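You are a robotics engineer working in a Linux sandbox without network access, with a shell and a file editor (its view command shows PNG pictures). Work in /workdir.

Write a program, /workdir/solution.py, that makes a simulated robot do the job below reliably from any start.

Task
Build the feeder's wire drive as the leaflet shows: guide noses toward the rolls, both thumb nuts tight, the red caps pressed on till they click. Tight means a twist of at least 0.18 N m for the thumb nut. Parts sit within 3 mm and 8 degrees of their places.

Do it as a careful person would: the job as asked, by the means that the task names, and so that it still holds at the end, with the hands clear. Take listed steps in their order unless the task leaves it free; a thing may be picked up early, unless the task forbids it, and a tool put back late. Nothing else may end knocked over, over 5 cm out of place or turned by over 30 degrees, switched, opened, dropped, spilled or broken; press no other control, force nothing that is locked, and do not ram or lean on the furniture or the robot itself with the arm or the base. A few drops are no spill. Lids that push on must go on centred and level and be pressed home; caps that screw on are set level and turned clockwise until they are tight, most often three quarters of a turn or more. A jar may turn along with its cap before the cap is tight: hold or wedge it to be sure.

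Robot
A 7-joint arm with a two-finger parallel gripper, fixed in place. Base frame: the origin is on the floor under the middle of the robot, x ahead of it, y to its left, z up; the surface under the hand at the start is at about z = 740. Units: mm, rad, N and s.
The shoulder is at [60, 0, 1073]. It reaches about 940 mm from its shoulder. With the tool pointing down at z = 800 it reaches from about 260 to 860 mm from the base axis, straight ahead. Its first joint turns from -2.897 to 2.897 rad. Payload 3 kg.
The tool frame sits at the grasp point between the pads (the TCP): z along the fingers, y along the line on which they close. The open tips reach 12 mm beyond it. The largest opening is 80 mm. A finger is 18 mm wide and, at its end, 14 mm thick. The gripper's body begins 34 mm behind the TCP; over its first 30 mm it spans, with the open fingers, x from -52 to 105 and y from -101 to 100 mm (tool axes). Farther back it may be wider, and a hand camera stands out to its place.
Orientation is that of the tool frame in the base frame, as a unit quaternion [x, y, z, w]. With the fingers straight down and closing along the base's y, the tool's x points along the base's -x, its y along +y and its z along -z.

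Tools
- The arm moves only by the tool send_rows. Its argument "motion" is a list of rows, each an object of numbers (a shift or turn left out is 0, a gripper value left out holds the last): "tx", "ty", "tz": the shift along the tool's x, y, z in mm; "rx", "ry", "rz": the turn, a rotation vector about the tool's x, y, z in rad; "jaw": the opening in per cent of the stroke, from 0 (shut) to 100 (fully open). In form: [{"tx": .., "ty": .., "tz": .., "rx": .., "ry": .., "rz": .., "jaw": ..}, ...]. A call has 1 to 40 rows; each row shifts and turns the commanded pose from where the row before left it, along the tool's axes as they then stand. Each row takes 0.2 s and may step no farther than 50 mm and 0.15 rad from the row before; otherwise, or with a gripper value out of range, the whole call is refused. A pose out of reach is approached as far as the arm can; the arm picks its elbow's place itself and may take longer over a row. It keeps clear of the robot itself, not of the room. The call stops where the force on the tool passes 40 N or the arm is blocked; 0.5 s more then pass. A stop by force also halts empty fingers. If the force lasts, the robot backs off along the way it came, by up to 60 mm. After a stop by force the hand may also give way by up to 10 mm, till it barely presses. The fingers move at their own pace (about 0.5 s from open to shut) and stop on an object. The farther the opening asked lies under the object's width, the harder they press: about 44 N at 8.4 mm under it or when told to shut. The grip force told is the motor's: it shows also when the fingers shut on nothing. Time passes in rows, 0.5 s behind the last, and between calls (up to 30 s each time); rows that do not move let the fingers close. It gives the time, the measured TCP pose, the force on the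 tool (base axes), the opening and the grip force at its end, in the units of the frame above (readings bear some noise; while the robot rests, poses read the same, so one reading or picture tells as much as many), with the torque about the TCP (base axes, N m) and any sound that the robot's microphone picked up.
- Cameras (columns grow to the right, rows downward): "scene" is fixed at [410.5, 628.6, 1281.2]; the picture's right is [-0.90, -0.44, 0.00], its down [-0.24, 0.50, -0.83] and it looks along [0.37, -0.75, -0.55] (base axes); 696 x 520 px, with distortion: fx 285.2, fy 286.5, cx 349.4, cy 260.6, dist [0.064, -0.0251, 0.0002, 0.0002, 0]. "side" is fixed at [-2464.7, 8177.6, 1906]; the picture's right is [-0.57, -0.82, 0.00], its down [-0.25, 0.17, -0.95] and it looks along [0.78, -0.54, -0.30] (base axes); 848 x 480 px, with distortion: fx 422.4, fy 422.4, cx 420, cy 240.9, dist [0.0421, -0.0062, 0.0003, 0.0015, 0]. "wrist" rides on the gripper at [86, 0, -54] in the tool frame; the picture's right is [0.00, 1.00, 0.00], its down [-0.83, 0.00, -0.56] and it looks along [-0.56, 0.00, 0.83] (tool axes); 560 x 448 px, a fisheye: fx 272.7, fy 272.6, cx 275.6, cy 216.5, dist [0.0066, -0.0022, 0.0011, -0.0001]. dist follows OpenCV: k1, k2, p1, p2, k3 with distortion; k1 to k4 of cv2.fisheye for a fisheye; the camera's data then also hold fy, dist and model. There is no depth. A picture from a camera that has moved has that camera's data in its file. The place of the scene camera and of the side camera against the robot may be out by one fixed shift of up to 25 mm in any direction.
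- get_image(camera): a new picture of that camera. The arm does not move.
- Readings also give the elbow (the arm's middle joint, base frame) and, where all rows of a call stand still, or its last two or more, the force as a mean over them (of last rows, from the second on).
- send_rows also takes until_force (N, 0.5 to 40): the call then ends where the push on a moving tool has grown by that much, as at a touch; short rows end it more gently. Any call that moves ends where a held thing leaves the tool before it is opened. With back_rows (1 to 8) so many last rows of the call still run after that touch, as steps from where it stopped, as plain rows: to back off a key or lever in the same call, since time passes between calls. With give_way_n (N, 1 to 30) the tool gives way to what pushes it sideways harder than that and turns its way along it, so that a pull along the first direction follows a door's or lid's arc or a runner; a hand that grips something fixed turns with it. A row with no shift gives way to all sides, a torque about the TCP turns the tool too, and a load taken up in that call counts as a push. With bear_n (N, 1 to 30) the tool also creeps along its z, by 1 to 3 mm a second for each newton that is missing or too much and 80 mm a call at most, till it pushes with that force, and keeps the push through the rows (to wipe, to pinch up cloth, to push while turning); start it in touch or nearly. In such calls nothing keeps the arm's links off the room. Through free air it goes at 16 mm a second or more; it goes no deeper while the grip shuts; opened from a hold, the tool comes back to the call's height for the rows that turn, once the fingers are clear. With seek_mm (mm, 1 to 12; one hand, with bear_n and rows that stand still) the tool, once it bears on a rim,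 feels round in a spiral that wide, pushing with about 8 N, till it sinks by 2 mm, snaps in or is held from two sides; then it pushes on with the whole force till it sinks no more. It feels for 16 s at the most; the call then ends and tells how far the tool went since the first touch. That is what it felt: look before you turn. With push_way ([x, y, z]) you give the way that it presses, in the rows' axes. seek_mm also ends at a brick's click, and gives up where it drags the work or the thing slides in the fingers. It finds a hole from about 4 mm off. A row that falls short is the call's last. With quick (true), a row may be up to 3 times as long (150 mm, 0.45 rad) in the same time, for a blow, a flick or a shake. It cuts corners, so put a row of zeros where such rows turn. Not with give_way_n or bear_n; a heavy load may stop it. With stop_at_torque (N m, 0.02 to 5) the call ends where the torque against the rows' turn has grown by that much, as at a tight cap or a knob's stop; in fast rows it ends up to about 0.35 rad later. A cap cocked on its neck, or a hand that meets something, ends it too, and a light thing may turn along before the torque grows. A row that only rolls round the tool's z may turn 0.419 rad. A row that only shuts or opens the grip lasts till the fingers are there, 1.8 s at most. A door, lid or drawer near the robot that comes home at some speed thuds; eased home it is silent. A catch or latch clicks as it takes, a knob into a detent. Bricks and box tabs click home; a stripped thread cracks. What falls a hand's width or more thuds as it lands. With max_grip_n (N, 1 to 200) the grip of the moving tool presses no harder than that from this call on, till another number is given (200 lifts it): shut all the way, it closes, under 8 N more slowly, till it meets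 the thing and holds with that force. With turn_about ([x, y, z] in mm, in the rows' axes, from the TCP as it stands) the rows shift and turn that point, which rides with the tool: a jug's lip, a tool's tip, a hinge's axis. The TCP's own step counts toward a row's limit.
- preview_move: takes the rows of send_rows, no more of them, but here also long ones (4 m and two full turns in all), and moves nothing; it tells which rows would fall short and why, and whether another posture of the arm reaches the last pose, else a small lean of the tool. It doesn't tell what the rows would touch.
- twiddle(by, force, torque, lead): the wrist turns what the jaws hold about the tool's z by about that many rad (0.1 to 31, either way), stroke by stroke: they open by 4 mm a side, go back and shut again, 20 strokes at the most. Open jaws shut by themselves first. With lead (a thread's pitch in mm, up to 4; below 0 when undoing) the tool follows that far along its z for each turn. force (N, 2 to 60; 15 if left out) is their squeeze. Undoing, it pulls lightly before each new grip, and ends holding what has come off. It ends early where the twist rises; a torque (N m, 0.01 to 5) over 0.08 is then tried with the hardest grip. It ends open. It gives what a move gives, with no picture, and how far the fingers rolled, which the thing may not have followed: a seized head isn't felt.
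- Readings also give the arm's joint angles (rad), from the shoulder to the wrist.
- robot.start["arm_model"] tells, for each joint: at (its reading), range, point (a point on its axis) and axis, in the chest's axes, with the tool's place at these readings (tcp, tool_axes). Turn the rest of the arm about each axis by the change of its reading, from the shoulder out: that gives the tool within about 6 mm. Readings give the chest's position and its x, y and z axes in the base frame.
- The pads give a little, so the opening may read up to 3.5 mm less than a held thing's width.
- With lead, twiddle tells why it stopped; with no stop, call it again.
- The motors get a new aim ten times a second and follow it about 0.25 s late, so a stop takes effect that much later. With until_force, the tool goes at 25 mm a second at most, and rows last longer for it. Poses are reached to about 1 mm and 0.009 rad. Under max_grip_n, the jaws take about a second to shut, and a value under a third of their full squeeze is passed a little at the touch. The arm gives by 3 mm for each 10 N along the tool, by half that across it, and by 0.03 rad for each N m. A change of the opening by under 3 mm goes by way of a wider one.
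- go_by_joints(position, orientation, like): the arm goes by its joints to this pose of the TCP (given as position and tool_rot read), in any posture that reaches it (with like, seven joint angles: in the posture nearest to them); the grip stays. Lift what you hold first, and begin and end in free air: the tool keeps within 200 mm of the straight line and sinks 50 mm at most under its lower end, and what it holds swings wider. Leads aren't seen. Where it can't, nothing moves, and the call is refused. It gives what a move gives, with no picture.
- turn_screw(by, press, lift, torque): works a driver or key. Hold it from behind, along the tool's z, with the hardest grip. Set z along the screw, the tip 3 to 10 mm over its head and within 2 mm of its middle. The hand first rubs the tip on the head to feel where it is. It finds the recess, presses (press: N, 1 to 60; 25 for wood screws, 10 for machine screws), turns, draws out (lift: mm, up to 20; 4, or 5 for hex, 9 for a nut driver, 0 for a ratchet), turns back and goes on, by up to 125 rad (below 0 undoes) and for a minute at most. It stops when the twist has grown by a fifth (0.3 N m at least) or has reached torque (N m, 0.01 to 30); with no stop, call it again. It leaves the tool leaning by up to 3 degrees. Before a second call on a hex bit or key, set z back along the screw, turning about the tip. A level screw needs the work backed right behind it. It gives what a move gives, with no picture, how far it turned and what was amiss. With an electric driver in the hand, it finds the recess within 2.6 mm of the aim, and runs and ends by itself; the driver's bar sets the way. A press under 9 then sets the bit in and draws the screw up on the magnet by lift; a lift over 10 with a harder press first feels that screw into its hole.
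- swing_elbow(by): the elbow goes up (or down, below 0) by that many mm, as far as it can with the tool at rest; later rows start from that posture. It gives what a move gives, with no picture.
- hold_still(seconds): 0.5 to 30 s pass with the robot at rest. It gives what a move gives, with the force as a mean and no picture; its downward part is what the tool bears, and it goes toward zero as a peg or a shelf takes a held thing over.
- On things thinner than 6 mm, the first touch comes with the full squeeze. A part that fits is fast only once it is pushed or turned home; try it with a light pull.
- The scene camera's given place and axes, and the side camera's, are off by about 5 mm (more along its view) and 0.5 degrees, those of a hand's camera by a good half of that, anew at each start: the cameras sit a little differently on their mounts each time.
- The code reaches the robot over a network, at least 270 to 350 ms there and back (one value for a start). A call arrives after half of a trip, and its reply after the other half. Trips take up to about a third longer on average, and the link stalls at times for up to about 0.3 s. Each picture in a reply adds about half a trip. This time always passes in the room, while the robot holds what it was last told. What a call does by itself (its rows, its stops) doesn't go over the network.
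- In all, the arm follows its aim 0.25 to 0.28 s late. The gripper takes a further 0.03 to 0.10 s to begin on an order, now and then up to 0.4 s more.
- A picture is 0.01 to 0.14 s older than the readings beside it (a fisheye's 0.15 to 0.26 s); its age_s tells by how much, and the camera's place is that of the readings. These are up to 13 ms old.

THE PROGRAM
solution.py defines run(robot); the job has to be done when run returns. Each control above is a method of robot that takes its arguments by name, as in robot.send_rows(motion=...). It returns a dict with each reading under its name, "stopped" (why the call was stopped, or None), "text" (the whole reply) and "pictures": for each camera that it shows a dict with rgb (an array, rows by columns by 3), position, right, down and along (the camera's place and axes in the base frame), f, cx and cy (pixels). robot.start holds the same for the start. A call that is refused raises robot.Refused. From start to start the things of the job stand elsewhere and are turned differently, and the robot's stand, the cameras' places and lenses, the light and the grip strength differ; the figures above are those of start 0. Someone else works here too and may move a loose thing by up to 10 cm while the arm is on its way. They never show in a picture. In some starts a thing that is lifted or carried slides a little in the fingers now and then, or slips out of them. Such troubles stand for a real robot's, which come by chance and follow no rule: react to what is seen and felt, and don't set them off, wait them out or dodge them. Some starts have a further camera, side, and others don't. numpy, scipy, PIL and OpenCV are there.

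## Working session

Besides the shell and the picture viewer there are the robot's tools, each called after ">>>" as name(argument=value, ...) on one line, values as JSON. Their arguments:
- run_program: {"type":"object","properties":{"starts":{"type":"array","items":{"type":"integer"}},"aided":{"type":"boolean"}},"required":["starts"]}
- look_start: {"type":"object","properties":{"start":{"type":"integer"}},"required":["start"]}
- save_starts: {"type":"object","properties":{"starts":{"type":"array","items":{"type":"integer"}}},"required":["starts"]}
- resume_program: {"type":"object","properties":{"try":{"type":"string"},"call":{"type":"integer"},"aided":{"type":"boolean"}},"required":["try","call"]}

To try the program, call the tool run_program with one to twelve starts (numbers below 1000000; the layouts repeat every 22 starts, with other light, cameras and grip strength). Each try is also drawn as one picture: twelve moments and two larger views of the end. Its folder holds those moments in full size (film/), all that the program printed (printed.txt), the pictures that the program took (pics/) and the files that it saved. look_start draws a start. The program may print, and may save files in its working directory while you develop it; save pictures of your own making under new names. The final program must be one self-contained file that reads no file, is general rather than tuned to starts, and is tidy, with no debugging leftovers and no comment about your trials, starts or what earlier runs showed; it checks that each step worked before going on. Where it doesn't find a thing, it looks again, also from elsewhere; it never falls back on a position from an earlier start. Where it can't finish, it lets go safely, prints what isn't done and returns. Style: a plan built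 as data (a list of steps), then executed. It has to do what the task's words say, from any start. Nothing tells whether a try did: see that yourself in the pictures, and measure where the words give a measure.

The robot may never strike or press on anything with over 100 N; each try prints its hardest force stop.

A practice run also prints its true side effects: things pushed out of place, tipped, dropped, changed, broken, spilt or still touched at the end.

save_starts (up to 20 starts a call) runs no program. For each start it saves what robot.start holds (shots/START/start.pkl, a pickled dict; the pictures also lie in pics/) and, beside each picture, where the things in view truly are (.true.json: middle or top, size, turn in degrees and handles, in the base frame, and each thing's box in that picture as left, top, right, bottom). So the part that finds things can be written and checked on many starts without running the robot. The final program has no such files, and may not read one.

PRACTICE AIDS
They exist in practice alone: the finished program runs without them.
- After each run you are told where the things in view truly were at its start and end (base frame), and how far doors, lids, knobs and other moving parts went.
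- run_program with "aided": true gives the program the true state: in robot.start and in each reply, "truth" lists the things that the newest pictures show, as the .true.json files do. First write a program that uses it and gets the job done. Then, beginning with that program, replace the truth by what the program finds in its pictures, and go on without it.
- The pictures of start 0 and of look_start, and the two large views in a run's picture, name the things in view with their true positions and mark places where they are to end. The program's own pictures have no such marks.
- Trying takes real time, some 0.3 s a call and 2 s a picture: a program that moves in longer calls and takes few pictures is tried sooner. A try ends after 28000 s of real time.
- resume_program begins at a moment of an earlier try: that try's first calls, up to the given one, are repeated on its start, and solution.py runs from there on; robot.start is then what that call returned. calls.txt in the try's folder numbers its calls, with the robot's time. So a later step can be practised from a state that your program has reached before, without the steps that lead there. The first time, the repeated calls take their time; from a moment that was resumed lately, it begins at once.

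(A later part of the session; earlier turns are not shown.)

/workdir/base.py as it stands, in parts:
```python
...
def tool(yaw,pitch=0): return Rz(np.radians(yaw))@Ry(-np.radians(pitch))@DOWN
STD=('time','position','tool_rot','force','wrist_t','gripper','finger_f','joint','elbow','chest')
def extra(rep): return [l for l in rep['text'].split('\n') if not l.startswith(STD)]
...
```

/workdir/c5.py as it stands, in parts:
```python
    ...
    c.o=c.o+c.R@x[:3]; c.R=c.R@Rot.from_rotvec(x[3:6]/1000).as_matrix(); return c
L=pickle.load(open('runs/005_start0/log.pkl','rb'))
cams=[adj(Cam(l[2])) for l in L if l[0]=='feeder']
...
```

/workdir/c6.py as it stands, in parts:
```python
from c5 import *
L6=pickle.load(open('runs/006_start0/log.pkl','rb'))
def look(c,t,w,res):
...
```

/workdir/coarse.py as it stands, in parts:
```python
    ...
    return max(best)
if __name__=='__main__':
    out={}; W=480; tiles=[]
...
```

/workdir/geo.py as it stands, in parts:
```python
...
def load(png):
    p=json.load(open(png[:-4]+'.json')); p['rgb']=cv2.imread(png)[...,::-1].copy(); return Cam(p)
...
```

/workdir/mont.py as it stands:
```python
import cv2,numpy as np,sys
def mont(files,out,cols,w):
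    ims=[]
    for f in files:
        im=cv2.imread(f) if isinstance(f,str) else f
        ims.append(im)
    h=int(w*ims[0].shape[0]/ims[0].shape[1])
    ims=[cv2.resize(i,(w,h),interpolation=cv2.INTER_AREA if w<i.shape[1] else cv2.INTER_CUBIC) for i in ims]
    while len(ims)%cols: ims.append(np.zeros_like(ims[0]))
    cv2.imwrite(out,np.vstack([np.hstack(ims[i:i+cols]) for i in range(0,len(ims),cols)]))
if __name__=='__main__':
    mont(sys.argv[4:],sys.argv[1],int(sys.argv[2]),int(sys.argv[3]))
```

View /workdir/tmp/a.png

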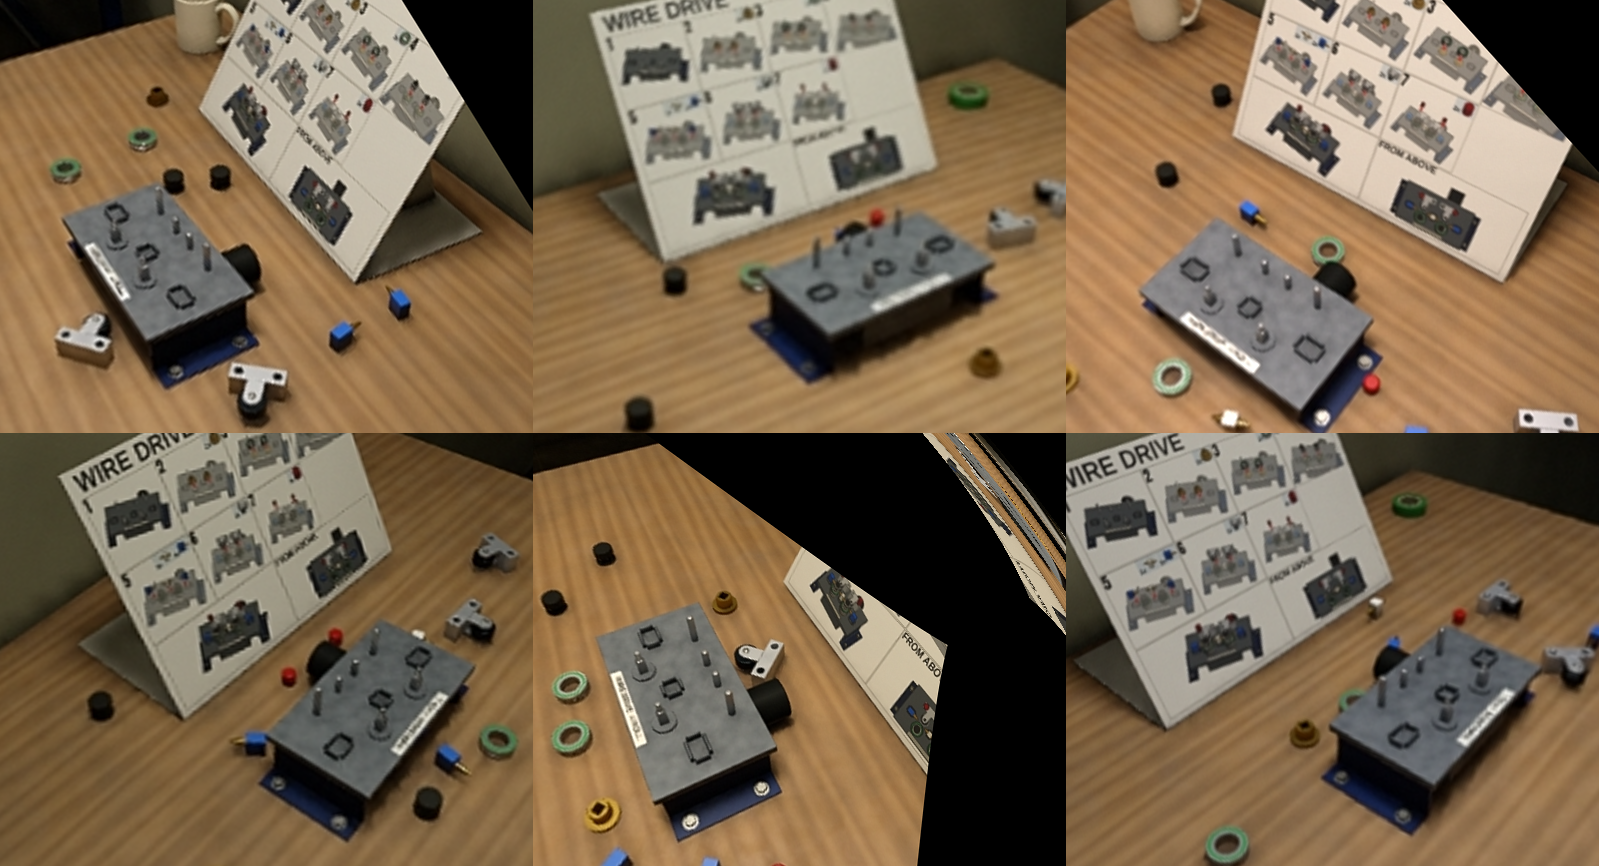

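```bash
cd /workdir; mkdir -p src; cat > src/a_geometry.py <<'E'
"""Builds the feeder's wire drive: hubs, rolls, thumb nuts, guides, pressure arms, caps.

Every thing is a set of boxes and cones. The same models serve to find the things in the wrist
camera's pictures and to keep the hand clear of them. Units: mm, rad, N. Poses are 4 x 4 matrices.
"""
import itertools
from collections import namedtuple

import cv2
import numpy as np
from numpy.linalg import inv, norm
from scipy.optimize import least_squares
from scipy.spatial.transform import Rotation

DEG = np.pi / 180
X, Y, Z = np.eye(3)


# ---------------------------------------------------------------------------------- geometry

def pose(position=(0, 0, 0), turn=(0, 0, 0)):
    frame = np.eye(4)
    frame[:3, :3] = cv2.Rodrigues(np.array(turn, float))[0]
    frame[:3, 3] = position
    return frame


def spin(turn):
    return pose(turn=turn)


def apply(frame, points):
    return np.asarray(points, float) @ frame[:3, :3].T + frame[:3, 3]


def rotvec(frame):
    return Rotation.from_matrix(frame[:3, :3]).as_rotvec()


def moved(frame, shift=(0, 0, 0), turn=(0, 0, 0), about=None):
    """The frame turned about a point (its origin by default) and shifted, in the outer axes."""
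    about = frame[:3, 3] if about is None else about
    return pose(about + shift, turn) @ pose(-about) @ frame


def apart(first, second):
    """Distance and angle between two poses."""
    return norm(first[:3, 3] - second[:3, 3]), norm(rotvec(inv(first) @ second))


def unit(vectors):
    return vectors / (norm(vectors, axis=-1, keepdims=True) + 1e-12)


def wrap(angle, period=2 * np.pi):
    return (angle + period / 2) % period - period / 2


def bearing(vector):
    return np.arctan2(vector[1], vector[0])


def heading(angle):
    return np.array([np.cos(angle), np.sin(angle), 0.0])


def swing(source, target):
    """The smallest rotation vector that takes one direction to another."""
    axis = np.cross(source, target)
    angle = np.arctan2(norm(axis), np.dot(source, target))
    return angle * unit(axis if norm(axis) > 1e-9 else np.cross(source, np.roll(source, 1)))


def outline(corners, gap=2.0):
    """Points with their directions, as rows of six, along a closed polygon."""
    corners = np.array(corners, float)
    return np.vstack([segment(a, b, gap) for a, b in zip(corners, np.roll(corners, -1, 0))])


def segment(start, end, gap=2.0):
    count = int(np.clip(round(norm(end - start) / gap), 1, 50))
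    share = (np.arange(count)[:, None] + 0.5) / count
    return np.hstack([start + share * (end - start), np.tile(unit(end - start), (count, 1))])


def circle(centre, radius, gap=2.0):
    angles = np.linspace(0, 2 * np.pi, max(8, int(2 * np.pi * radius / gap)), endpoint=False)
    outward = np.stack([np.cos(angles), np.sin(angles), 0 * angles], 1)
    return np.hstack([np.array(centre) + radius * outward, np.cross(Z, outward)])


def rectangle(xs, ys, z):
    return outline([(xs[0], ys[0], z), (xs[1], ys[0], z), (xs[1], ys[1], z), (xs[0], ys[1], z)])


def carried(frame, edges):
    return np.hstack([apply(frame, edges[:, :3]), edges[:, 3:] @ frame[:3, :3].T])


def slab(starts, rays, low, high):
    """Where rays enter and leave the space between two parallel planes."""
    rays = np.where(abs(rays) < 1e-9, 1e-9, rays)
    first, second = (low - starts) / rays, (high - starts) / rays
    return np.minimum(first, second), np.maximum(first, second)


def outside(excess):
    """Signed distance from a solid, given how far a point lies beyond each pair of its faces."""
    return norm(np.maximum(excess, 0), axis=-1) + np.minimum(excess.max(-1), 0)


class Box:
    def __init__(self, xs, ys, zs, paint="grey"):
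        self.low, self.high = np.sort(np.array([xs, ys, zs], float)).T
        self.paint = paint
        uprights = [segment(np.array([x, y, zs[0]]), np.array([x, y, zs[1]]))
                    for x in xs for y in ys]
        self.creases = np.vstack([rectangle(xs, ys, z) for z in zs] + uprights)
        self.hull = np.vstack([self.creases[::2, :3], list(itertools.product(xs, ys, zs))])

    def edges(self, eye):
        return self.creases

    def distance(self, points):
        return outside(np.maximum(self.low - points, points - self.high))

    def blocks(self, points, eye, skin):
        enter, leave = slab(points, eye - points, self.low - skin, self.high + skin)
        return np.maximum(enter.max(-1), 0) < np.minimum(leave.min(-1), 1)


class Cone:
    """A cylinder or a cut cone."""

    def __init__(self, foot, length, radius, end_radius=None, axis=Z, paint="grey"):
        self.frame = pose(foot, swing(Z, axis))
        self.back = inv(self.frame)
        self.length, self.radius, self.paint = length, radius, paint
        self.end_radius = radius if end_radius is None else end_radius
        self.slope = (self.end_radius - radius) / length
        rims = [circle((0, 0, 0), radius), circle((0, 0, length), self.end_radius)]
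        sides = [self.side(angle) for angle in np.arange(0, 2 * np.pi, min(1.57, 6 / radius))]
        self.creases = carried(self.frame, np.vstack(rims))
        self.hull = np.vstack([self.creases] + sides)[::2, :3]

    def side(self, angle):
        out = heading(angle)
        line = segment(self.radius * out, self.end_radius * out + self.length * Z)
        return carried(self.frame, line)

    def edges(self, eye):
        eye = apply(self.back, eye)
        cosine = (self.radius + self.slope * eye[2]) / (norm(eye[:2]) + 1e-9)
        if abs(cosine) >= 1:
            return self.creases
        sides = [self.side(bearing(eye) + way * np.arccos(cosine)) for way in (-1, 1)]
        return np.vstack([self.creases] + sides)

    def distance(self, points):
        local = apply(self.back, points)
        height = local[..., 2]
        radius = self.radius + self.slope * np.clip(height, 0, self.length)
        return outside(np.stack([norm(local[..., :2], axis=-1) - radius,
                                 np.maximum(-height, height - self.length)], -1))

    def blocks(self, points, eye, skin):
        starts = apply(self.back, points)
        rays = apply(self.back, eye) - starts
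        enter, leave = slab(starts[:, 2], rays[:, 2], -skin, self.length + skin)
        enter, leave = np.maximum(enter, 0), np.minimum(leave, 1)
        radius, growth = self.radius + skin + self.slope * starts[:, 2], self.slope * rays[:, 2]
        nearest = ((radius * growth - (starts * rays)[:, :2].sum(1))
                   / ((rays * rays)[:, :2].sum(1) - growth ** 2 + 1e-9))
        shares = np.array([enter, leave, np.clip(nearest, enter, leave)])
        off_axis = norm(starts[:, :2] + shares[..., None] * rays[:, :2], axis=-1)
        return (enter < leave) & (off_axis < radius + growth * shares).any(0)


class Shape:
    """Solids with clear edges, further lines drawn on them, and solids that only take up room."""

    def __init__(self, solids, marks=(), bulk=()):
        self.drawn, self.marks, self.solids = list(solids), list(marks), list(solids) + list(bulk)
        self.hull = np.vstack([solid.hull for solid in self.solids])
        self.middle = (self.hull.min(0) + self.hull.max(0)) / 2
        self.radius = norm(self.hull - self.middle, axis=1).max()

    def edges(self, eye):
        edges = np.vstack([solid.edges(eye) for solid in self.drawn] + self.marks)
        return edges[~self.blocks(edges[:, :3], eye, -0.15)]

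    def distance(self, points):
        return np.min([solid.distance(points) for solid in self.solids], 0)

    def blocks(self, points, eye, skin):
        return np.any([solid.blocks(points, eye, skin) for solid in self.solids], 0)


class Body:
    """A shape at a pose."""

    def __init__(self, shape, frame, kind=None):
        self.shape, self.frame, self.kind = shape, frame, kind

    @property
    def middle(self):
        return apply(self.frame, self.shape.middle)

    @property
    def hull(self):
        return apply(self.frame, self.shape.hull)

    def at(self, frame):
        return Body(self.shape, frame, self.kind)

    def distance(self, points):
        return self.shape.distance(apply(inv(self.frame), points))

    def blocks(self, points, eye, skin=1.0):
        back = inv(self.frame)
        return self.shape.blocks(apply(back, points), apply(back, eye), skin)

    def gap(self, other, enough):
        """The distance between two bodies, or `enough` where it is greater than that."""
        if norm(self.middle - other.middle) > self.shape.radius + other.shape.radius + enough:
            return enough
        for first, second in ((self, other), (other, self)):
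            points = apply(inv(first.frame) @ second.frame, second.shape.hull)
            extent = first.shape.hull.max(0) - first.shape.middle + max(enough, 0)
            points = points[(abs(points - first.shape.middle) < extent).all(1)]
            if len(points):
                enough = min(enough, first.shape.distance(points).min())
        return enough

E
cat > src/b_models.py <<'E'

# ------------------------------------------------------------------------------------ models

# The feeder's frame: origin on top of the plate in its middle, x away from the label, z up.
PLATE_HEIGHT = 62
SHAFT_X, SHAFT_Y = -27.0, 36.0
WIRE_X, POCKET_Y = -6.5, 81.0
PIN_X, SHORT_PIN_Y, TALL_PIN_Y = 38.0, 16.0, 56.0


def feeder_shape():
    solids = [Box((-62, 62), (-111, 111), (-6, 0))]
    bulk = [Box((-55, 40), (-62, 62), (-50, -6)), Cone((20, -38, -32), 82, 23, axis=X)]
    for side in (-1, 1):
        y = side * SHAFT_Y
        solids += [Cone((SHAFT_X, y, 0), 3, 13),
                   Box((SHAFT_X - 5, SHAFT_X + 5), (y - 5, y + 5), (3, 19)),
                   Cone((SHAFT_X, y, 19), 14.5, 3)]
        for y, height in ((side * SHORT_PIN_Y, 21), (side * TALL_PIN_Y, 37)):
            solids += [Cone((PIN_X, y, 0), height - 2, 3.5),
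                       Cone((PIN_X, y, height - 2), 2, 3.5, 2)]
        bulk += [Box((-60, 60), (side * 103, side * 109), (-62, -6)),
                 Box((-60, 60), (side * 103, side * 137), (-62, -58))]
    for y, half in ((-POCKET_Y, 11.5), (0, 7.5), (POCKET_Y, 11.5)):
        for way in (-1, 1):
            bulk += [Box((WIRE_X + way * 7.6, WIRE_X + way * 11.6), (y - half, y + half), (0, 7)),
                     Box((WIRE_X - 7.5, WIRE_X + 7.5),
                         (y + way * half, y + way * (half + 4)), (0, 7))]
    return Shape(solids, [rectangle((-61, -49.5), (-50, 50), 0.3)], bulk)


def nose(root, way, length):
    return [Cone((root, 0, 16), 3, 3.5, axis=way * X, paint="brass"),
            Cone((root + 3 * way, 0, 16), length - 3, 3.5, 1.4, axis=way * X, paint="brass")]


def hand_shape(width):
    """The gripper with its camera and the wrist, in the tool's frame."""
    solids = [Box((-19, 19), (-101, 101), (-52, -34)), Box((-24, 24), (-103, 101), (-75, -52)),
              Box((-31, 31), (-104, 101), (-126, -75)), Box((-52, -24), (-16, 16), (-92, -48)),
              Box((72, 112), (-15, 15), (-82, -42)), Box((24, 80), (-7, 7), (-100, -62)),
              Cone((0, 0, -250), 150, 48)]
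    for side in (-1, 1):
        inner = side * width / 2
        solids += [Box((-9, 9), (inner, inner + side * 14), (-8, 12)),
                   Box((-10, 10), (inner + side * 2, inner + side * 20), (-20, -8)),
                   Box((-10.5, 10.5), (inner + side * 2, inner + side * 26), (-34, -20))]
    return Shape(solids)


FEEDER = feeder_shape()
LEAFLET_LEAN = 32 * DEG
LEAFLET = Shape([Box((0, 3), (-225, 225), (0, 320))])

HUB = Shape([Cone((0, 0, 0), 5, 17, paint="brass"), Cone((0, 0, 5), 13.5, 11, paint="brass"),
             Cone((0, 0, 18.5), 1.5, 11, 9.8, paint="brass")],
            [rectangle((-5.5, 5.5), (-5.5, 5.5), 20)])
ROLL = Shape([Cone((0, 0, 0), 14, 20)], [circle((0, 0, 14), r) for r in (11.6, 15.2, 18.4)])
NUT = Shape([Cone((0, 0, 0), 3, 14), Cone((0, 0, 8), 16, 13.6)], bulk=[Cone((0, 0, 3), 5, 9)])
CAP = Shape([Cone((0, 0, 0), 16, 8.8, paint="red"), Cone((0, 0, 16), 2, 8.8, 7, paint="red")])
TWIN_GUIDE = Shape([Box((-7, 7), (-7, 7), (0, 26))] + nose(7, 1, 14) + nose(-7, -1, 14))
END_GUIDE = Shape([Box((-11, 11), (-7, 7), (0, 26), "blue")] + nose(11, 1, 18))
ARM = Shape([Box((-9, 9), (-29, 29), (0, 26)), Cone((-29, 0, 9), 13, 15),
             Cone((-29, 0, 22.5), 3.5, 9), Box((-29, -9), (-9, 9), (22.5, 26)),
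             Cone((-29, 0, 26), 2, 3.6)],
            [circle((0, side * 20, 26), 4.6) for side in (-1, 1)],
            [Box((-36, -9), (-9, 9), (0, 8.5))])

E
cat > src/c_vision.py <<'E'

# ------------------------------------------------------------------------------------ vision

class View:
    """One picture with its camera's model and the hand that stands in it."""

    def __init__(self, picture, tool=None, width=80):
        self.rgb = np.ascontiguousarray(picture["rgb"]).astype(np.float32)
        axes = np.array([picture["right"], picture["down"], picture["along"]], float).T
        self.told = pose(picture["position"], Rotation.from_matrix(axes).as_rotvec())
        self.frame, self.tool, self.width = self.told, tool, width
        self.focal = np.array([picture["f"], picture.get("fy", picture["f"])], float)
        self.centre = np.array([picture["cx"], picture["cy"]], float)
        self.lens = np.array(picture.get("dist", np.zeros(5)), float)
        self.fisheye = picture.get("model") == "fisheye"
        self.tone = cv2.GaussianBlur((self.rgb + 12) ** 0.6 * 9, (0, 0), 0.6)
        across, down = (cv2.Scharr(self.tone, -1, dx, 1 - dx) / 32 for dx in (1, 0))
        power = (across ** 2 + down ** 2).mean(-1) + 16
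        self.grain = np.dstack([(across ** 2 - down ** 2).mean(-1) / power,
                                (2 * across * down).mean(-1) / power])

    @property
    def eye(self):
        return self.frame[:3, 3]

    def project(self, points):
        local = (points - self.eye) @ self.frame[:3, :3]
        off_axis = norm(local[..., :2], axis=-1) + 1e-9
        angle = np.arctan2(off_axis, local[..., 2])
        if self.fisheye:
            spread = angle * np.polyval([*self.lens[3::-1], 1], angle ** 2)
        else:
            slope = np.tan(np.minimum(angle, 1.05))
            spread = slope * np.polyval([*self.lens[[4, 1, 0]], 1], slope ** 2)
        return self.centre + self.focal * local[..., :2] * (spread / off_axis)[..., None]

    def covers(self, points):
        """Which points fall into the picture."""
        pixels = self.project(points)
        inside = ((pixels > 3) & (pixels < np.array(self.rgb.shape[1::-1]) - 4)).all(-1)
        return inside & (unit(points - self.eye) @ self.frame[:3, 2] > np.cos(1.05))

    def sees(self, points, screens=()):
        """Which points fall into the picture with neither the hand nor a screen before them."""
        seen = self.covers(points)
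        if self.tool is not None:
            seen &= ~Body(hand_shape(round(self.width)), self.tool).blocks(points, self.eye, 0.5)
        for body in screens:
            seen &= ~body.blocks(points, self.eye)
        return seen


def sample(image, pixels):
    flat = pixels.reshape(len(pixels), -1, 2).astype(np.float32)
    values = cv2.remap(image, flat, None, cv2.INTER_LINEAR, borderMode=cv2.BORDER_REPLICATE)
    return values.reshape(pixels.shape[:-1] + image.shape[2:])


def seen_edges(view, body, screens):
    """A body's visible edge points: in its own frame, in the picture, and their normals there."""
    edges = body.shape.edges(apply(inv(body.frame), view.eye))
    edges = edges[view.sees(apply(body.frame, edges[:, :3]), screens)]
    placed = carried(body.frame, edges)
    pixels = view.project(placed[:, :3])
    along = unit(view.project(placed[:, :3] + 0.1 * placed[:, 3:]) - pixels)
    return edges[:, :3], pixels, along[:, ::-1] * (1, -1)


def agreement(view, pixels, normals):
    """Near 1 where the picture has an edge with that normal, 0 on average elsewhere."""
    grain = sample(view.grain, pixels)
    nx, ny = normals[..., 0], normals[..., 1]
    return grain[..., 0] * (nx * nx - ny * ny) + grain[..., 1] * 2 * nx * ny


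def likeness(views, body, screens=()):
    """How well a body's edges show in the views, from 0 to 1."""
    scores = []
    for view in views:
        _, pixels, normals = seen_edges(view, body, screens)
        if len(pixels):
            scores.extend(agreement(view, pixels, normals))
    return np.sum(scores) / (len(scores) + 5)


def match_edges(view, body, screens, reach):
    """Pairs each visible edge point with the best edge within `reach` pixels across it."""
    points, pixels, normals = seen_edges(view, body, screens)
    if not len(points):
        return points, pixels, normals, np.zeros(0)
    offsets = np.arange(-reach - 1, reach + 1.1, 0.5)
    line = pixels[:, None] + offsets[:, None] * normals[:, None]
    along = (normals[:, ::-1] * (-1, 1))[:, None]
    profile = np.mean([sample(view.tone, line + step * along) for step in (-1, 0, 1)], 0)
    slope = norm(profile[:, 2:] - profile[:, :-2], axis=-1)
    before, here, after = slope[:, :-2], slope[:, 1:-1], slope[:, 2:]
    offsets = offsets[2:-2]
    merit = (here >= before) * (here > after) * here ** 2 / (here ** 2 + 100)
    best = np.arange(len(points)), (merit * np.exp(-(offsets / reach) ** 2)).argmax(1)
    fine = 0.25 * (after - before)[best] / ((2 * here - before - after)[best] + 1e-6)
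    found = offsets[best[1]] + np.clip(fine, -0.25, 0.25)
    targets = pixels + found[:, None] * normals
    weights = np.sqrt(merit[best] * np.clip(agreement(view, targets, normals), 0, 1))
    return points, targets, normals, weights


def fit(views, body, place, freedom, screens=(), reaches=(4, 3, 2, 1.5)):
    """Fits a body's edges to the views. `place` turns parameters into the body's pose, and
    `freedom` tells by how much each of them is expected to differ from 0."""
    freedom = np.array(freedom, float)
    values = np.zeros(len(freedom))

    def misfit(values, matches):
        frame = place(values * freedom)
        errors = [((view.project(apply(frame, points)) - targets) * normals).sum(1) * weights
                  for view, (points, targets, normals, weights) in zip(views, matches)]
        return np.concatenate(errors + [0.3 * values])

    for reach in reaches:
        placed = body.at(place(values * freedom))
        matches = [match_edges(view, placed, screens, reach) for view in views]
        values = least_squares(misfit, values, loss="cauchy", f_scale=reach / 3, max_nfev=8,
                               args=(matches,)).x
    return body.at(place(values * freedom))

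E
sed -i 's/^def hand_shape/@functools.lru_cache(None)\ndef hand_shape/' src/b_models.py; sed -i 's/^import itertools/import functools\nimport itertools/' src/a_geometry.py
sed -i 's/Box((72, 112), (-15, 15), (-82, -42)), Box((24, 80), (-7, 7), (-100, -62)),//' src/b_models.py
cat > dev.py <<'E'
import glob,pickle,json,time
for _f in sorted(glob.glob('/workdir/src/[a-y]_*.py')): exec(compile(open(_f).read(),_f,'exec'))
from mont import mont
np.set_printoptions(suppress=True,linewidth=200,precision=2)
def loadpic(png):
    p=json.load(open(png[:-4]+'.json')); p['rgb']=cv2.imread(png)[...,::-1].copy(); return p
def reppose(rep): return pose(rep['position'],Rotation.from_quat(rep['tool_rot']).as_rotvec())
def draw(view,bodies,zoom=2,screens=(),crop=None,gain=1.4,allsolids=False,size=None):
    im=np.uint8(255*(view.rgb[...,::-1]/255)**(1/gain)); o=np.zeros(2)
    if crop is not None:
        c=view.project(np.array(crop[0],float)); r=crop[1]*view.focal[0]/norm(crop[0]-view.eye); zoom=(size or 300)/2/r; o=c-r
        im=cv2.warpAffine(im,np.array([[zoom,0,-o[0]*zoom],[0,zoom,-o[1]*zoom]]),(size or 300,size or 300),flags=cv2.INTER_CUBIC)
    else: im=cv2.warpAffine(im,np.array([[zoom,0,0.],[0,zoom,0]]),(int(im.shape[1]*zoom),int(im.shape[0]*zoom)),flags=cv2.INTER_CUBIC)
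    for b in bodies:
        if allsolids: b=Body(Shape(b.shape.solids,b.shape.marks),b.frame)
        for p in seen_edges(view,b,screens)[1]: cv2.circle(im,np.int32((p-o)*zoom*16),12,(255,255,0),-1,cv2.LINE_AA,4)
    return im
E
python3 - <<'E'
from dev import *
L=pickle.load(open('runs/005_start0/log.pkl','rb'))
V=[View(l[2],reppose(l[1])) for l in L if l[0]=='feeder']
F0=pose([697,0,802])
for sub in (V,[V[i] for i in (0,2,6,11,14)],[V[i] for i in (1,3,8,10,16)]):
    X_=[]
    def place(x):
        for v in sub: v.frame=v.told@pose(x[4:7],x[7:10])
        X_[:]=x; return moved(F0,x[:3],x[3]*Z)
    t=time.time(); F=fit(sub,Body(FEEDER,F0),place,[10,10,10,.1,3,3,3,.01,.01,.01],reaches=(8,5,3,2,1.5,1.5)); print(F.frame[:3,3],X_[3]/DEG,np.array(X_[4:7]),np.array(X_[7:])*1000,likeness(sub,F),time.time()-t)
    if sub is V: x=np.array(X_); FF=F
L6=pickle.load(open('runs/006_start0/log.pkl','rb')); L7=pickle.load(open('runs/007_start0/log.pkl','rb'))
def mk(l):
    v=View(l[2],reppose(l[1])); v.frame=v.told@pose(x[4:7],x[7:10]); return v
lf=Body(LEAFLET,pose([915,0,740],-1*DEG*Z)@spin(LEAFLET_LEAN*Y))
mont([draw(mk(l),[FF,lf],1.7,allsolids=True) for l in (L6[25],L7[7],L[10],L6[0])],'tmp/a.png',2,952)
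pickle.dump((x,FF.frame),open('tmp/cal0.pkl','wb'))
E
```

```text
[697.67   0.03 801.92] -0.07999675341090914 [ 1.18 -0.02 -1.16] [-0.07  0.99  3.71] 0.590252684304026 2.222203016281128
[697.84   0.1  802.01] -0.12713770259921156 [ 1.58 -0.1  -1.06] [-0.57 -0.71  4.15] 0.5856732392630841 0.47263455390930176
[697.63  -0.06 802.09] -0.13681403633182754 [ 1.35  0.38 -1.41] [ 1.18 -0.06  4.16] 0.5839416947813693 0.47978949546813965
```

View /workdir/tmp/a.png

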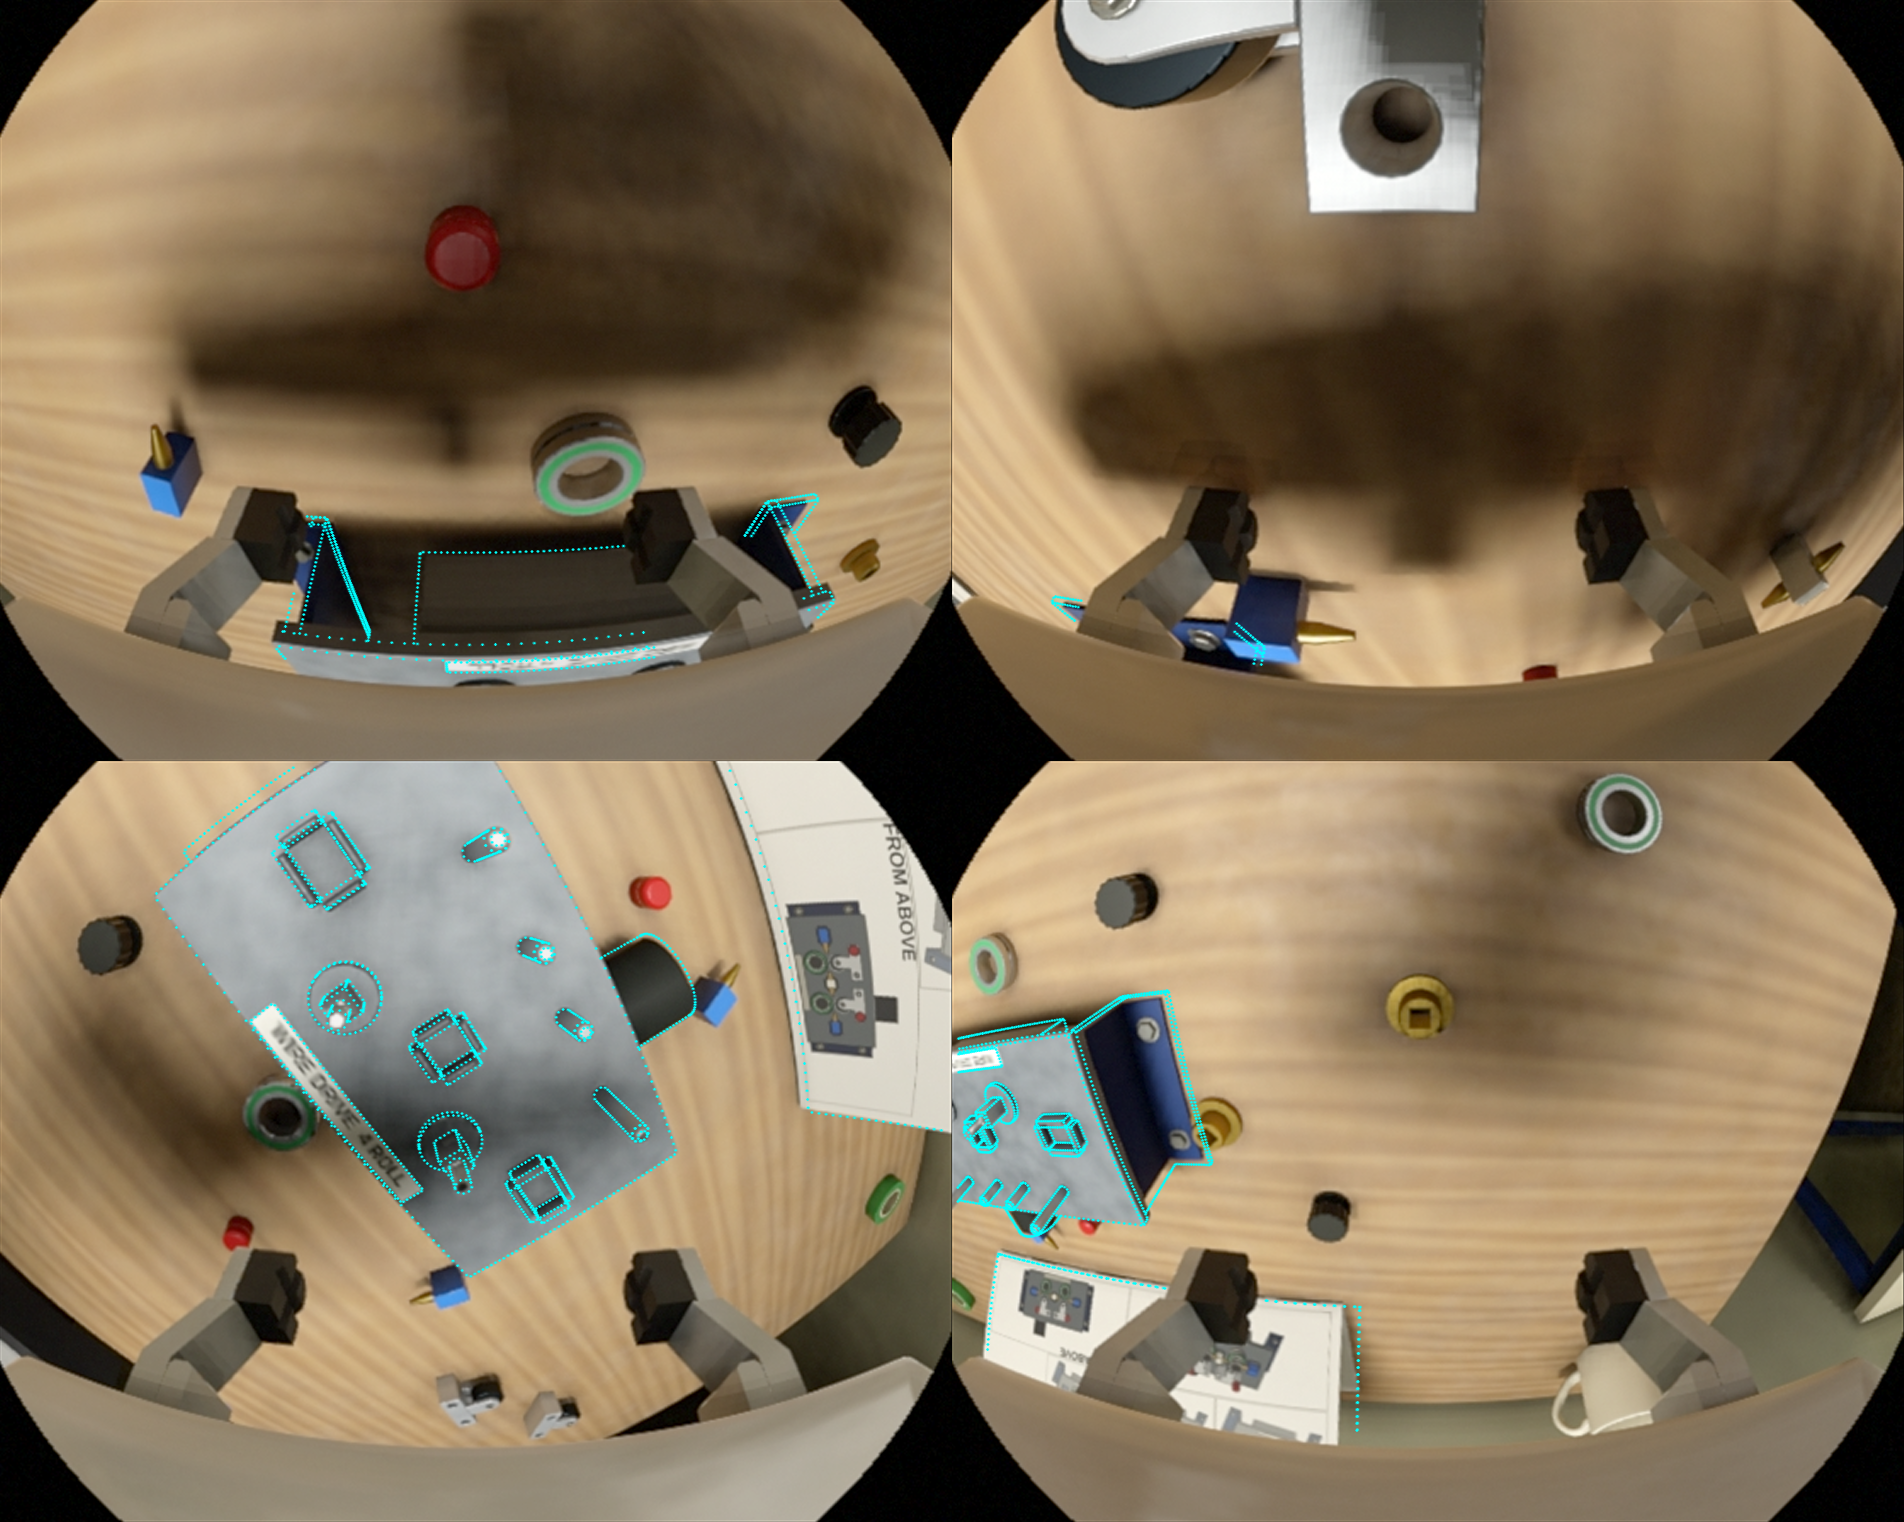

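```bash
cd /workdir; cat > dims.py <<'E'
from dev import *
def dims(views,body,names=None,solids=None,reaches=(3,2,1.5,1.5)):
    sh=body.shape
    items=[(s,None) for s in (solids or sh.drawn)]+([] if solids else [(None,m) for m in sh.marks])
    for i,(s,m) in enumerate(items):
        S=Shape([s] if s else [],[m] if s is None else [],[o for o in sh.solids if o is not s])
        H=s.creases[:,:3] if s else m[:,:3]; lo,hi=H.min(0),H.max(0); c=(lo+hi)/2; h=np.maximum((hi-lo)/2,1e-3); X_=[]
        def place(x):
            X_[:]=x; A=np.diag([*(1+x[3:]/h*(h>.1)),1]); return body.frame@pose(c+x[:3])@A@pose(-c)
        b=fit(views,Body(S,body.frame),place,[1,1,1,.7,.7,.7],reaches=reaches); x=np.array(X_)
        print(' ',i,type(s).__name__[:4],'c',c,'h',h,'dc',x[:3],'dh',x[3:],'%.2f'%likeness(views,b))
if __name__=='__main__':
    x,FF=pickle.load(open('tmp/cal0.pkl','rb'))
    def mk(l):
        v=View(l[2],reppose(l[1])); v.frame=v.told@pose(x[4:7],x[7:10]); return v
    L5,L6,L7=[pickle.load(open(f'runs/00{i}_start0/log.pkl','rb')) for i in (5,6,7)]
    V=[mk(l) for l in L5[:19]]
    F=Body(FEEDER,FF); dims(V,F)
    V2=V+[mk(l) for l in L6[:28]]
    dims(V2,F,solids=[s for s in FEEDER.solids if s not in FEEDER.drawn][:6],reaches=(5,3,2,2))
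    lf=Body(Shape([Box((0,.1),(-215,215),(0,310))]),pose([915,-3,740],-1*DEG*Z)@spin(LEAFLET_LEAN*Y))
    V3=V+[mk(l) for l in L6[:28:7]]
    for n in ('005','007','009','012'):
        v=View(loadpic(f'runs/004_start0/pics/{n}_wrist.png')); v.frame=v.told@pose(x[4:7],x[7:10]); V3.append(v)
    X_=[]
    def place(x): X_[:]=x; return moved(lf.frame,x[:3],x[3]*Z)@spin(x[4]*Y)@np.diag([1,1+x[5]/215,1+x[6]/310,1])
    b=fit(V3,lf,place,[10,10,3,.05,.05,10,10],[F],reaches=(14,10,6,4,2,2)); print('leaflet',np.array(X_),X_[4]/DEG,likeness(V3,b,[F]),b.middle)
    for name,S,t,yaw,L in (('hub',HUB,[653,278],0,L6[:4]),('hub',HUB,[720,241],-5,L6[4:7]),('roll',ROLL,[546,372],0,L6),('nut',NUT,[581,127],0,L6),('cap',CAP,[517,-44],0,L6),('twin',TWIN_GUIDE,[408,-115],46,L7),('end',END_GUIDE,[593,-157],167,L7),('arm',ARM,[537,-305],166,L7)):
        vs=[mk(l) for l in L if l[0]==name]; T0=pose([t[0]+.6,t[1],740],yaw*DEG*Z)@pose(-S.middle*[1,1,0])
        b=fit(vs,Body(S,T0),lambda x:moved(T0,[x[0],x[1],0],x[2]*Z),[3,3,.1]); print(name,b.middle,bearing(b.frame[:3,0])/DEG,likeness(vs,b)); dims(vs,b)
E
python3 dims.py
```

```text
  0 Box c [ 0.  0. -3.] h [ 62. 111.   3.] dc [0.04 0.09 2.42] dh [ 0.69  0.43 -2.93] 0.72
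  1 Cone c [-27.  -36.    1.5] h [13.  13.   1.5] dc [0.34 0.09 0.  ] dh [-0.45  0.15 -0.5 ] 0.51
  2 Box c [-27. -36.  11.] h [5. 5. 8.] dc [-0.32  0.09  0.23] dh [-0.18 -0.27 -1.02] 0.40
  3 Cone c [-26.91 -36.    26.25] h [2.91 2.95 7.25] dc [-0.44  0.08  0.67] dh [-1.02 -0.99 -0.61] 0.34
  4 Cone c [ 38.  -16.    9.5] h [3.5  3.33 9.5 ] dc [-0.09  0.06  1.49] dh [0.42 0.35 1.23] 0.61
  5 Cone c [ 38. -16.  20.] h [3.5  3.33 1.  ] dc [-0.  0. -0.] dh [0. 0. 0.] 0.42
  6 Cone c [ 38.  -56.   17.5] h [ 3.5   3.33 17.5 ] dc [-0.13  0.25  1.34] dh [0.38 0.34 1.09] 0.68
  7 Cone c [ 38. -56.  36.] h [3.5  3.33 1.  ] dc [-0.  0.  0.] dh [ 0.  0. -0.] 0.34
  8 Cone c [-27.   36.    1.5] h [13.  13.   1.5] dc [-0.27 -0.2   0.6 ] dh [ 0.24  0.18 -0.5 ] 0.55
  9 Box c [-27.  36.  11.] h [5. 5. 8.] dc [-0.36 -0.11  0.46] dh [-0.31 -0.23 -0.78] 0.46
  10 Cone c [-26.91  36.    26.25] h [2.91 2.95 7.25] dc [-0.34 -0.09 -1.39] dh [-0.99 -0.98  1.62] 0.31
  11 Cone c [38.  16.   9.5] h [3.5  3.33 9.5 ] dc [-0.06 -0.04  1.33] dh [0.45 0.41 1.04] 0.63
  12 Cone c [38. 16. 20.] h [3.5  3.33 1.  ] dc [-0. -0.  0.] dh [ 0.  0. -0.] 0.45
  13 Cone c [38.  56.  17.5] h [ 3.5   3.33 17.5 ] dc [-0.07 -0.17  0.6 ] dh [0.34 0.33 0.39] 0.72
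  14 Cone c [38. 56. 36.] h [3.5  3.33 1.  ] dc [-0. -0.  0.] dh [ 0.  0. -0.] 0.38
  15 None c [-55.25   0.     0.3 ] h [ 5.75 50.    0.  ] dc [ 0.06 -0.01 -0.04] dh [-0.08 -0.06  0.  ] 0.94
  0 Box c [ -7.5   0.  -28. ] h [47.5 62.  22. ] dc [ 1.65 -0.1  -0.18] dh [-0.6  -2.24  0.09] 0.55
  1 Cone c [ 61. -38. -32.] h [41. 23. 23.] dc [-0.16 -1.85 -1.85] dh [-0.08 -0.71 -0.65] 0.77
  2 Box c [   0. -106.  -34.] h [60.  3. 28.] dc [ 5.81 -0.06 -3.44] dh [ 1.47 -3.    1.06] 0.30
  3 Box c [   0. -120.  -60.] h [60. 17.  2.] dc [ 0.98  3.56 -1.3 ] dh [-2.1  -0.87 -1.83] 0.26
  4 Box c [  0. 106. -34.] h [60.  3. 28.] dc [-2.41 -1.89  3.28] dh [-2.49 -0.43  1.1 ] 0.27
  5 Box c [  0. 120. -60.] h [60. 17.  2.] dc [ 1.12 -4.72 -1.61] dh [-1.89 -0.29 -2.  ] 0.37
leaflet [-12.36   5.22   5.47  -0.01  -0.04  -5.38 -10.17] -2.0251151782338073 0.9337944750377813 [977.56   0.14 875.31]
hub [653.55 278.14 750.  ] 0.41312347077072614 0.6809476302533326
  0 Cone c [0.01 0.   2.5 ] h [16.99 16.99  2.5 ] dc [ 0.01 -0.09  0.05] dh [-0.03  0.05  0.6 ] 0.75
  1 Cone c [ 0.    0.   11.75] h [11.   10.95  6.75] dc [0.12 0.03 0.05] dh [ 0.12  0.08 -2.16] 0.66
  2 Cone c [ 0.    0.   19.25] h [11.   10.95  0.75] dc [-0.01  0.01 -1.21] dh [ 0.04 -0.03  0.39] 0.65
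  3 None c [ 0.  0. 20.] h [5.5 5.5 0. ] dc [ 0.01  0.01 -0.36] dh [-0.2 -0.2  0. ] 0.81
hub [720.13 240.77 750.  ] -6.208312255473944 0.5909079249253034
  0 Cone c [0.01 0.   2.5 ] h [16.99 16.99  2.5 ] dc [-0.16  0.06  0.58] dh [-0.22 -0.23  0.13] 0.70
  1 Cone c [ 0.    0.   11.75] h [11.   10.95  6.75] dc [ 0.21 -0.07  1.2 ] dh [-0.11 -0.3   0.56] 0.58
  2 Cone c [ 0.    0.   19.25] h [11.   10.95  0.75] dc [-0.  0. -0.] dh [-0. -0.  0.] 0.50
  3 None c [ 0.  0. 20.] h [5.5 5.5 0. ] dc [-0.25  0.05 -0.11] dh [-0.32 -0.29  0.  ] 0.79
roll [547.14 371.71 747.  ] 0.3960004457807046 0.725561306545193
  0 Cone c [0. 0. 7.] h [20.   19.97  7.  ] dc [ 0.41 -0.   -0.95] dh [-0.31 -0.33 -0.54] 0.75
  1 None c [ 0.  0. 14.] h [11.6 11.6  0. ] dc [ 0.16  0.07 -0.56] dh [ 0.   -0.08  0.  ] 0.86
  2 None c [ 0.02  0.   14.  ] h [15.18 15.19  0.  ] dc [ 0.16 -0.03 -0.25] dh [-0.39 -0.4   0.  ] 0.91
  3 None c [ 0.01  0.   14.  ] h [18.39 18.39  0.  ] dc [ 0.11 -0.02 -0.2 ] dh [-0.48 -0.5   0.  ] 0.89
nut [581.69 127.02 752.  ] -0.31200636569280904 0.5481191021066623
  0 Cone c [0.02 0.   1.5 ] h [13.98 13.99  1.5 ] dc [ 0.25 -0.03 -1.53] dh [-0.19 -0.07 -1.5 ] 0.50
  1 Cone c [ 0.  0. 16.] h [13.6  13.56  8.  ] dc [ 0.1   0.04 -5.03] dh [0.08 0.13 3.08] 0.65
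cap [517.93 -44.38 749.  ] -0.46830155124292433 0.6118993321977736
  0 Cone c [0.03 0.   8.  ] h [8.77 8.79 8.  ] dc [-0.05  0.    0.18] dh [-0.13  0.03 -0.19] 0.62
  1 Cone c [ 0.03  0.   17.  ] h [8.77 8.79 1.  ] dc [ 0.11  0.07 -0.24] dh [-0.29 -0.19  0.1 ] 0.62
twin [ 408.17 -115.23  753.  ] 45.840374078165176 0.4412767711164342
  0 Box c [ 0.  0. 13.] h [ 7.  7. 13.] dc [-0.01  0.   -0.16] dh [-0.08 -0.14 -0.61] 0.69
  1 Cone c [ 8.5  0.  16. ] h [1.5  3.33 3.5 ] dc [-0.78  0.08  0.77] dh [-0.92  0.15  0.43] 0.26
  2 Cone c [15.5  0.  16. ] h [5.5  3.33 3.5 ] dc [-0.15 -0.01  0.27] dh [ 0.    0.51 -0.01] 0.39
  3 Cone c [-8.5  0.  16. ] h [1.5  3.33 3.5 ] dc [ 0.47 -0.26  0.03] dh [-0.22  0.37 -0.24] -0.22
  4 Cone c [-15.5   0.   16. ] h [5.5  3.33 3.5 ] dc [-0.36 -0.06  0.68] dh [-0.55  0.36  0.41] 0.48
end [ 593.59 -157.11  753.  ] 167.0198550179139 0.45821250151531506
  0 Box c [ 0.  0. 13.] h [11.  7. 13.] dc [ 0.09 -0.12 -0.26] dh [-0.27 -0.16 -0.43] 0.60
  1 Cone c [12.5  0.  16. ] h [1.5  3.33 3.5 ] dc [ 0.2  -0.11  0.07] dh [ 0.34  0.25 -0.17] 0.17
  2 Cone c [21.5  0.  16. ] h [7.5  3.33 3.5 ] dc [ 0.4  -0.18  0.08] dh [-0.35  0.63 -0.12] 0.38
arm [ 537.83 -305.05  754.  ] 165.99692427681467 0.40689063224280514
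  0 Box c [ 0.  0. 13.] h [ 9. 29. 13.] dc [-0.06 -0.1   1.04] dh [-0.19 -0.25  1.23] 0.67
  1 Cone c [-28.98   0.    15.5 ] h [14.98 14.99  6.5 ] dc [ 0.06 -0.02  0.89] dh [-0.21 -0.38 -0.12] 0.46
  2 Cone c [-29.     0.    24.25] h [9.   9.   1.75] dc [ 1.63 -0.05  1.91] dh [ 1.7   0.27 -0.07] 0.62
  3 Box c [-19.     0.    24.25] h [10.    9.    1.75] dc [ 0.49 -0.14  1.84] dh [-0.14 -0.05  0.23] 0.52
  4 Cone c [-28.93   0.    27.  ] h [3.53 3.56 1.  ] dc [ 0.05 -0.09  1.68] dh [ 0.33  0.21 -0.51] 0.60
  5 None c [  0. -20.  26.] h [4.6  4.48 0.  ] dc [-0.04 -0.06  2.37] dh [0.18 0.28 0.  ] 0.69
  6 None c [ 0. 20. 26.] h [4.6  4.48 0.  ] dc [-0.19 -0.02  2.45] dh [0.11 0.31 0.  ] 0.59
```

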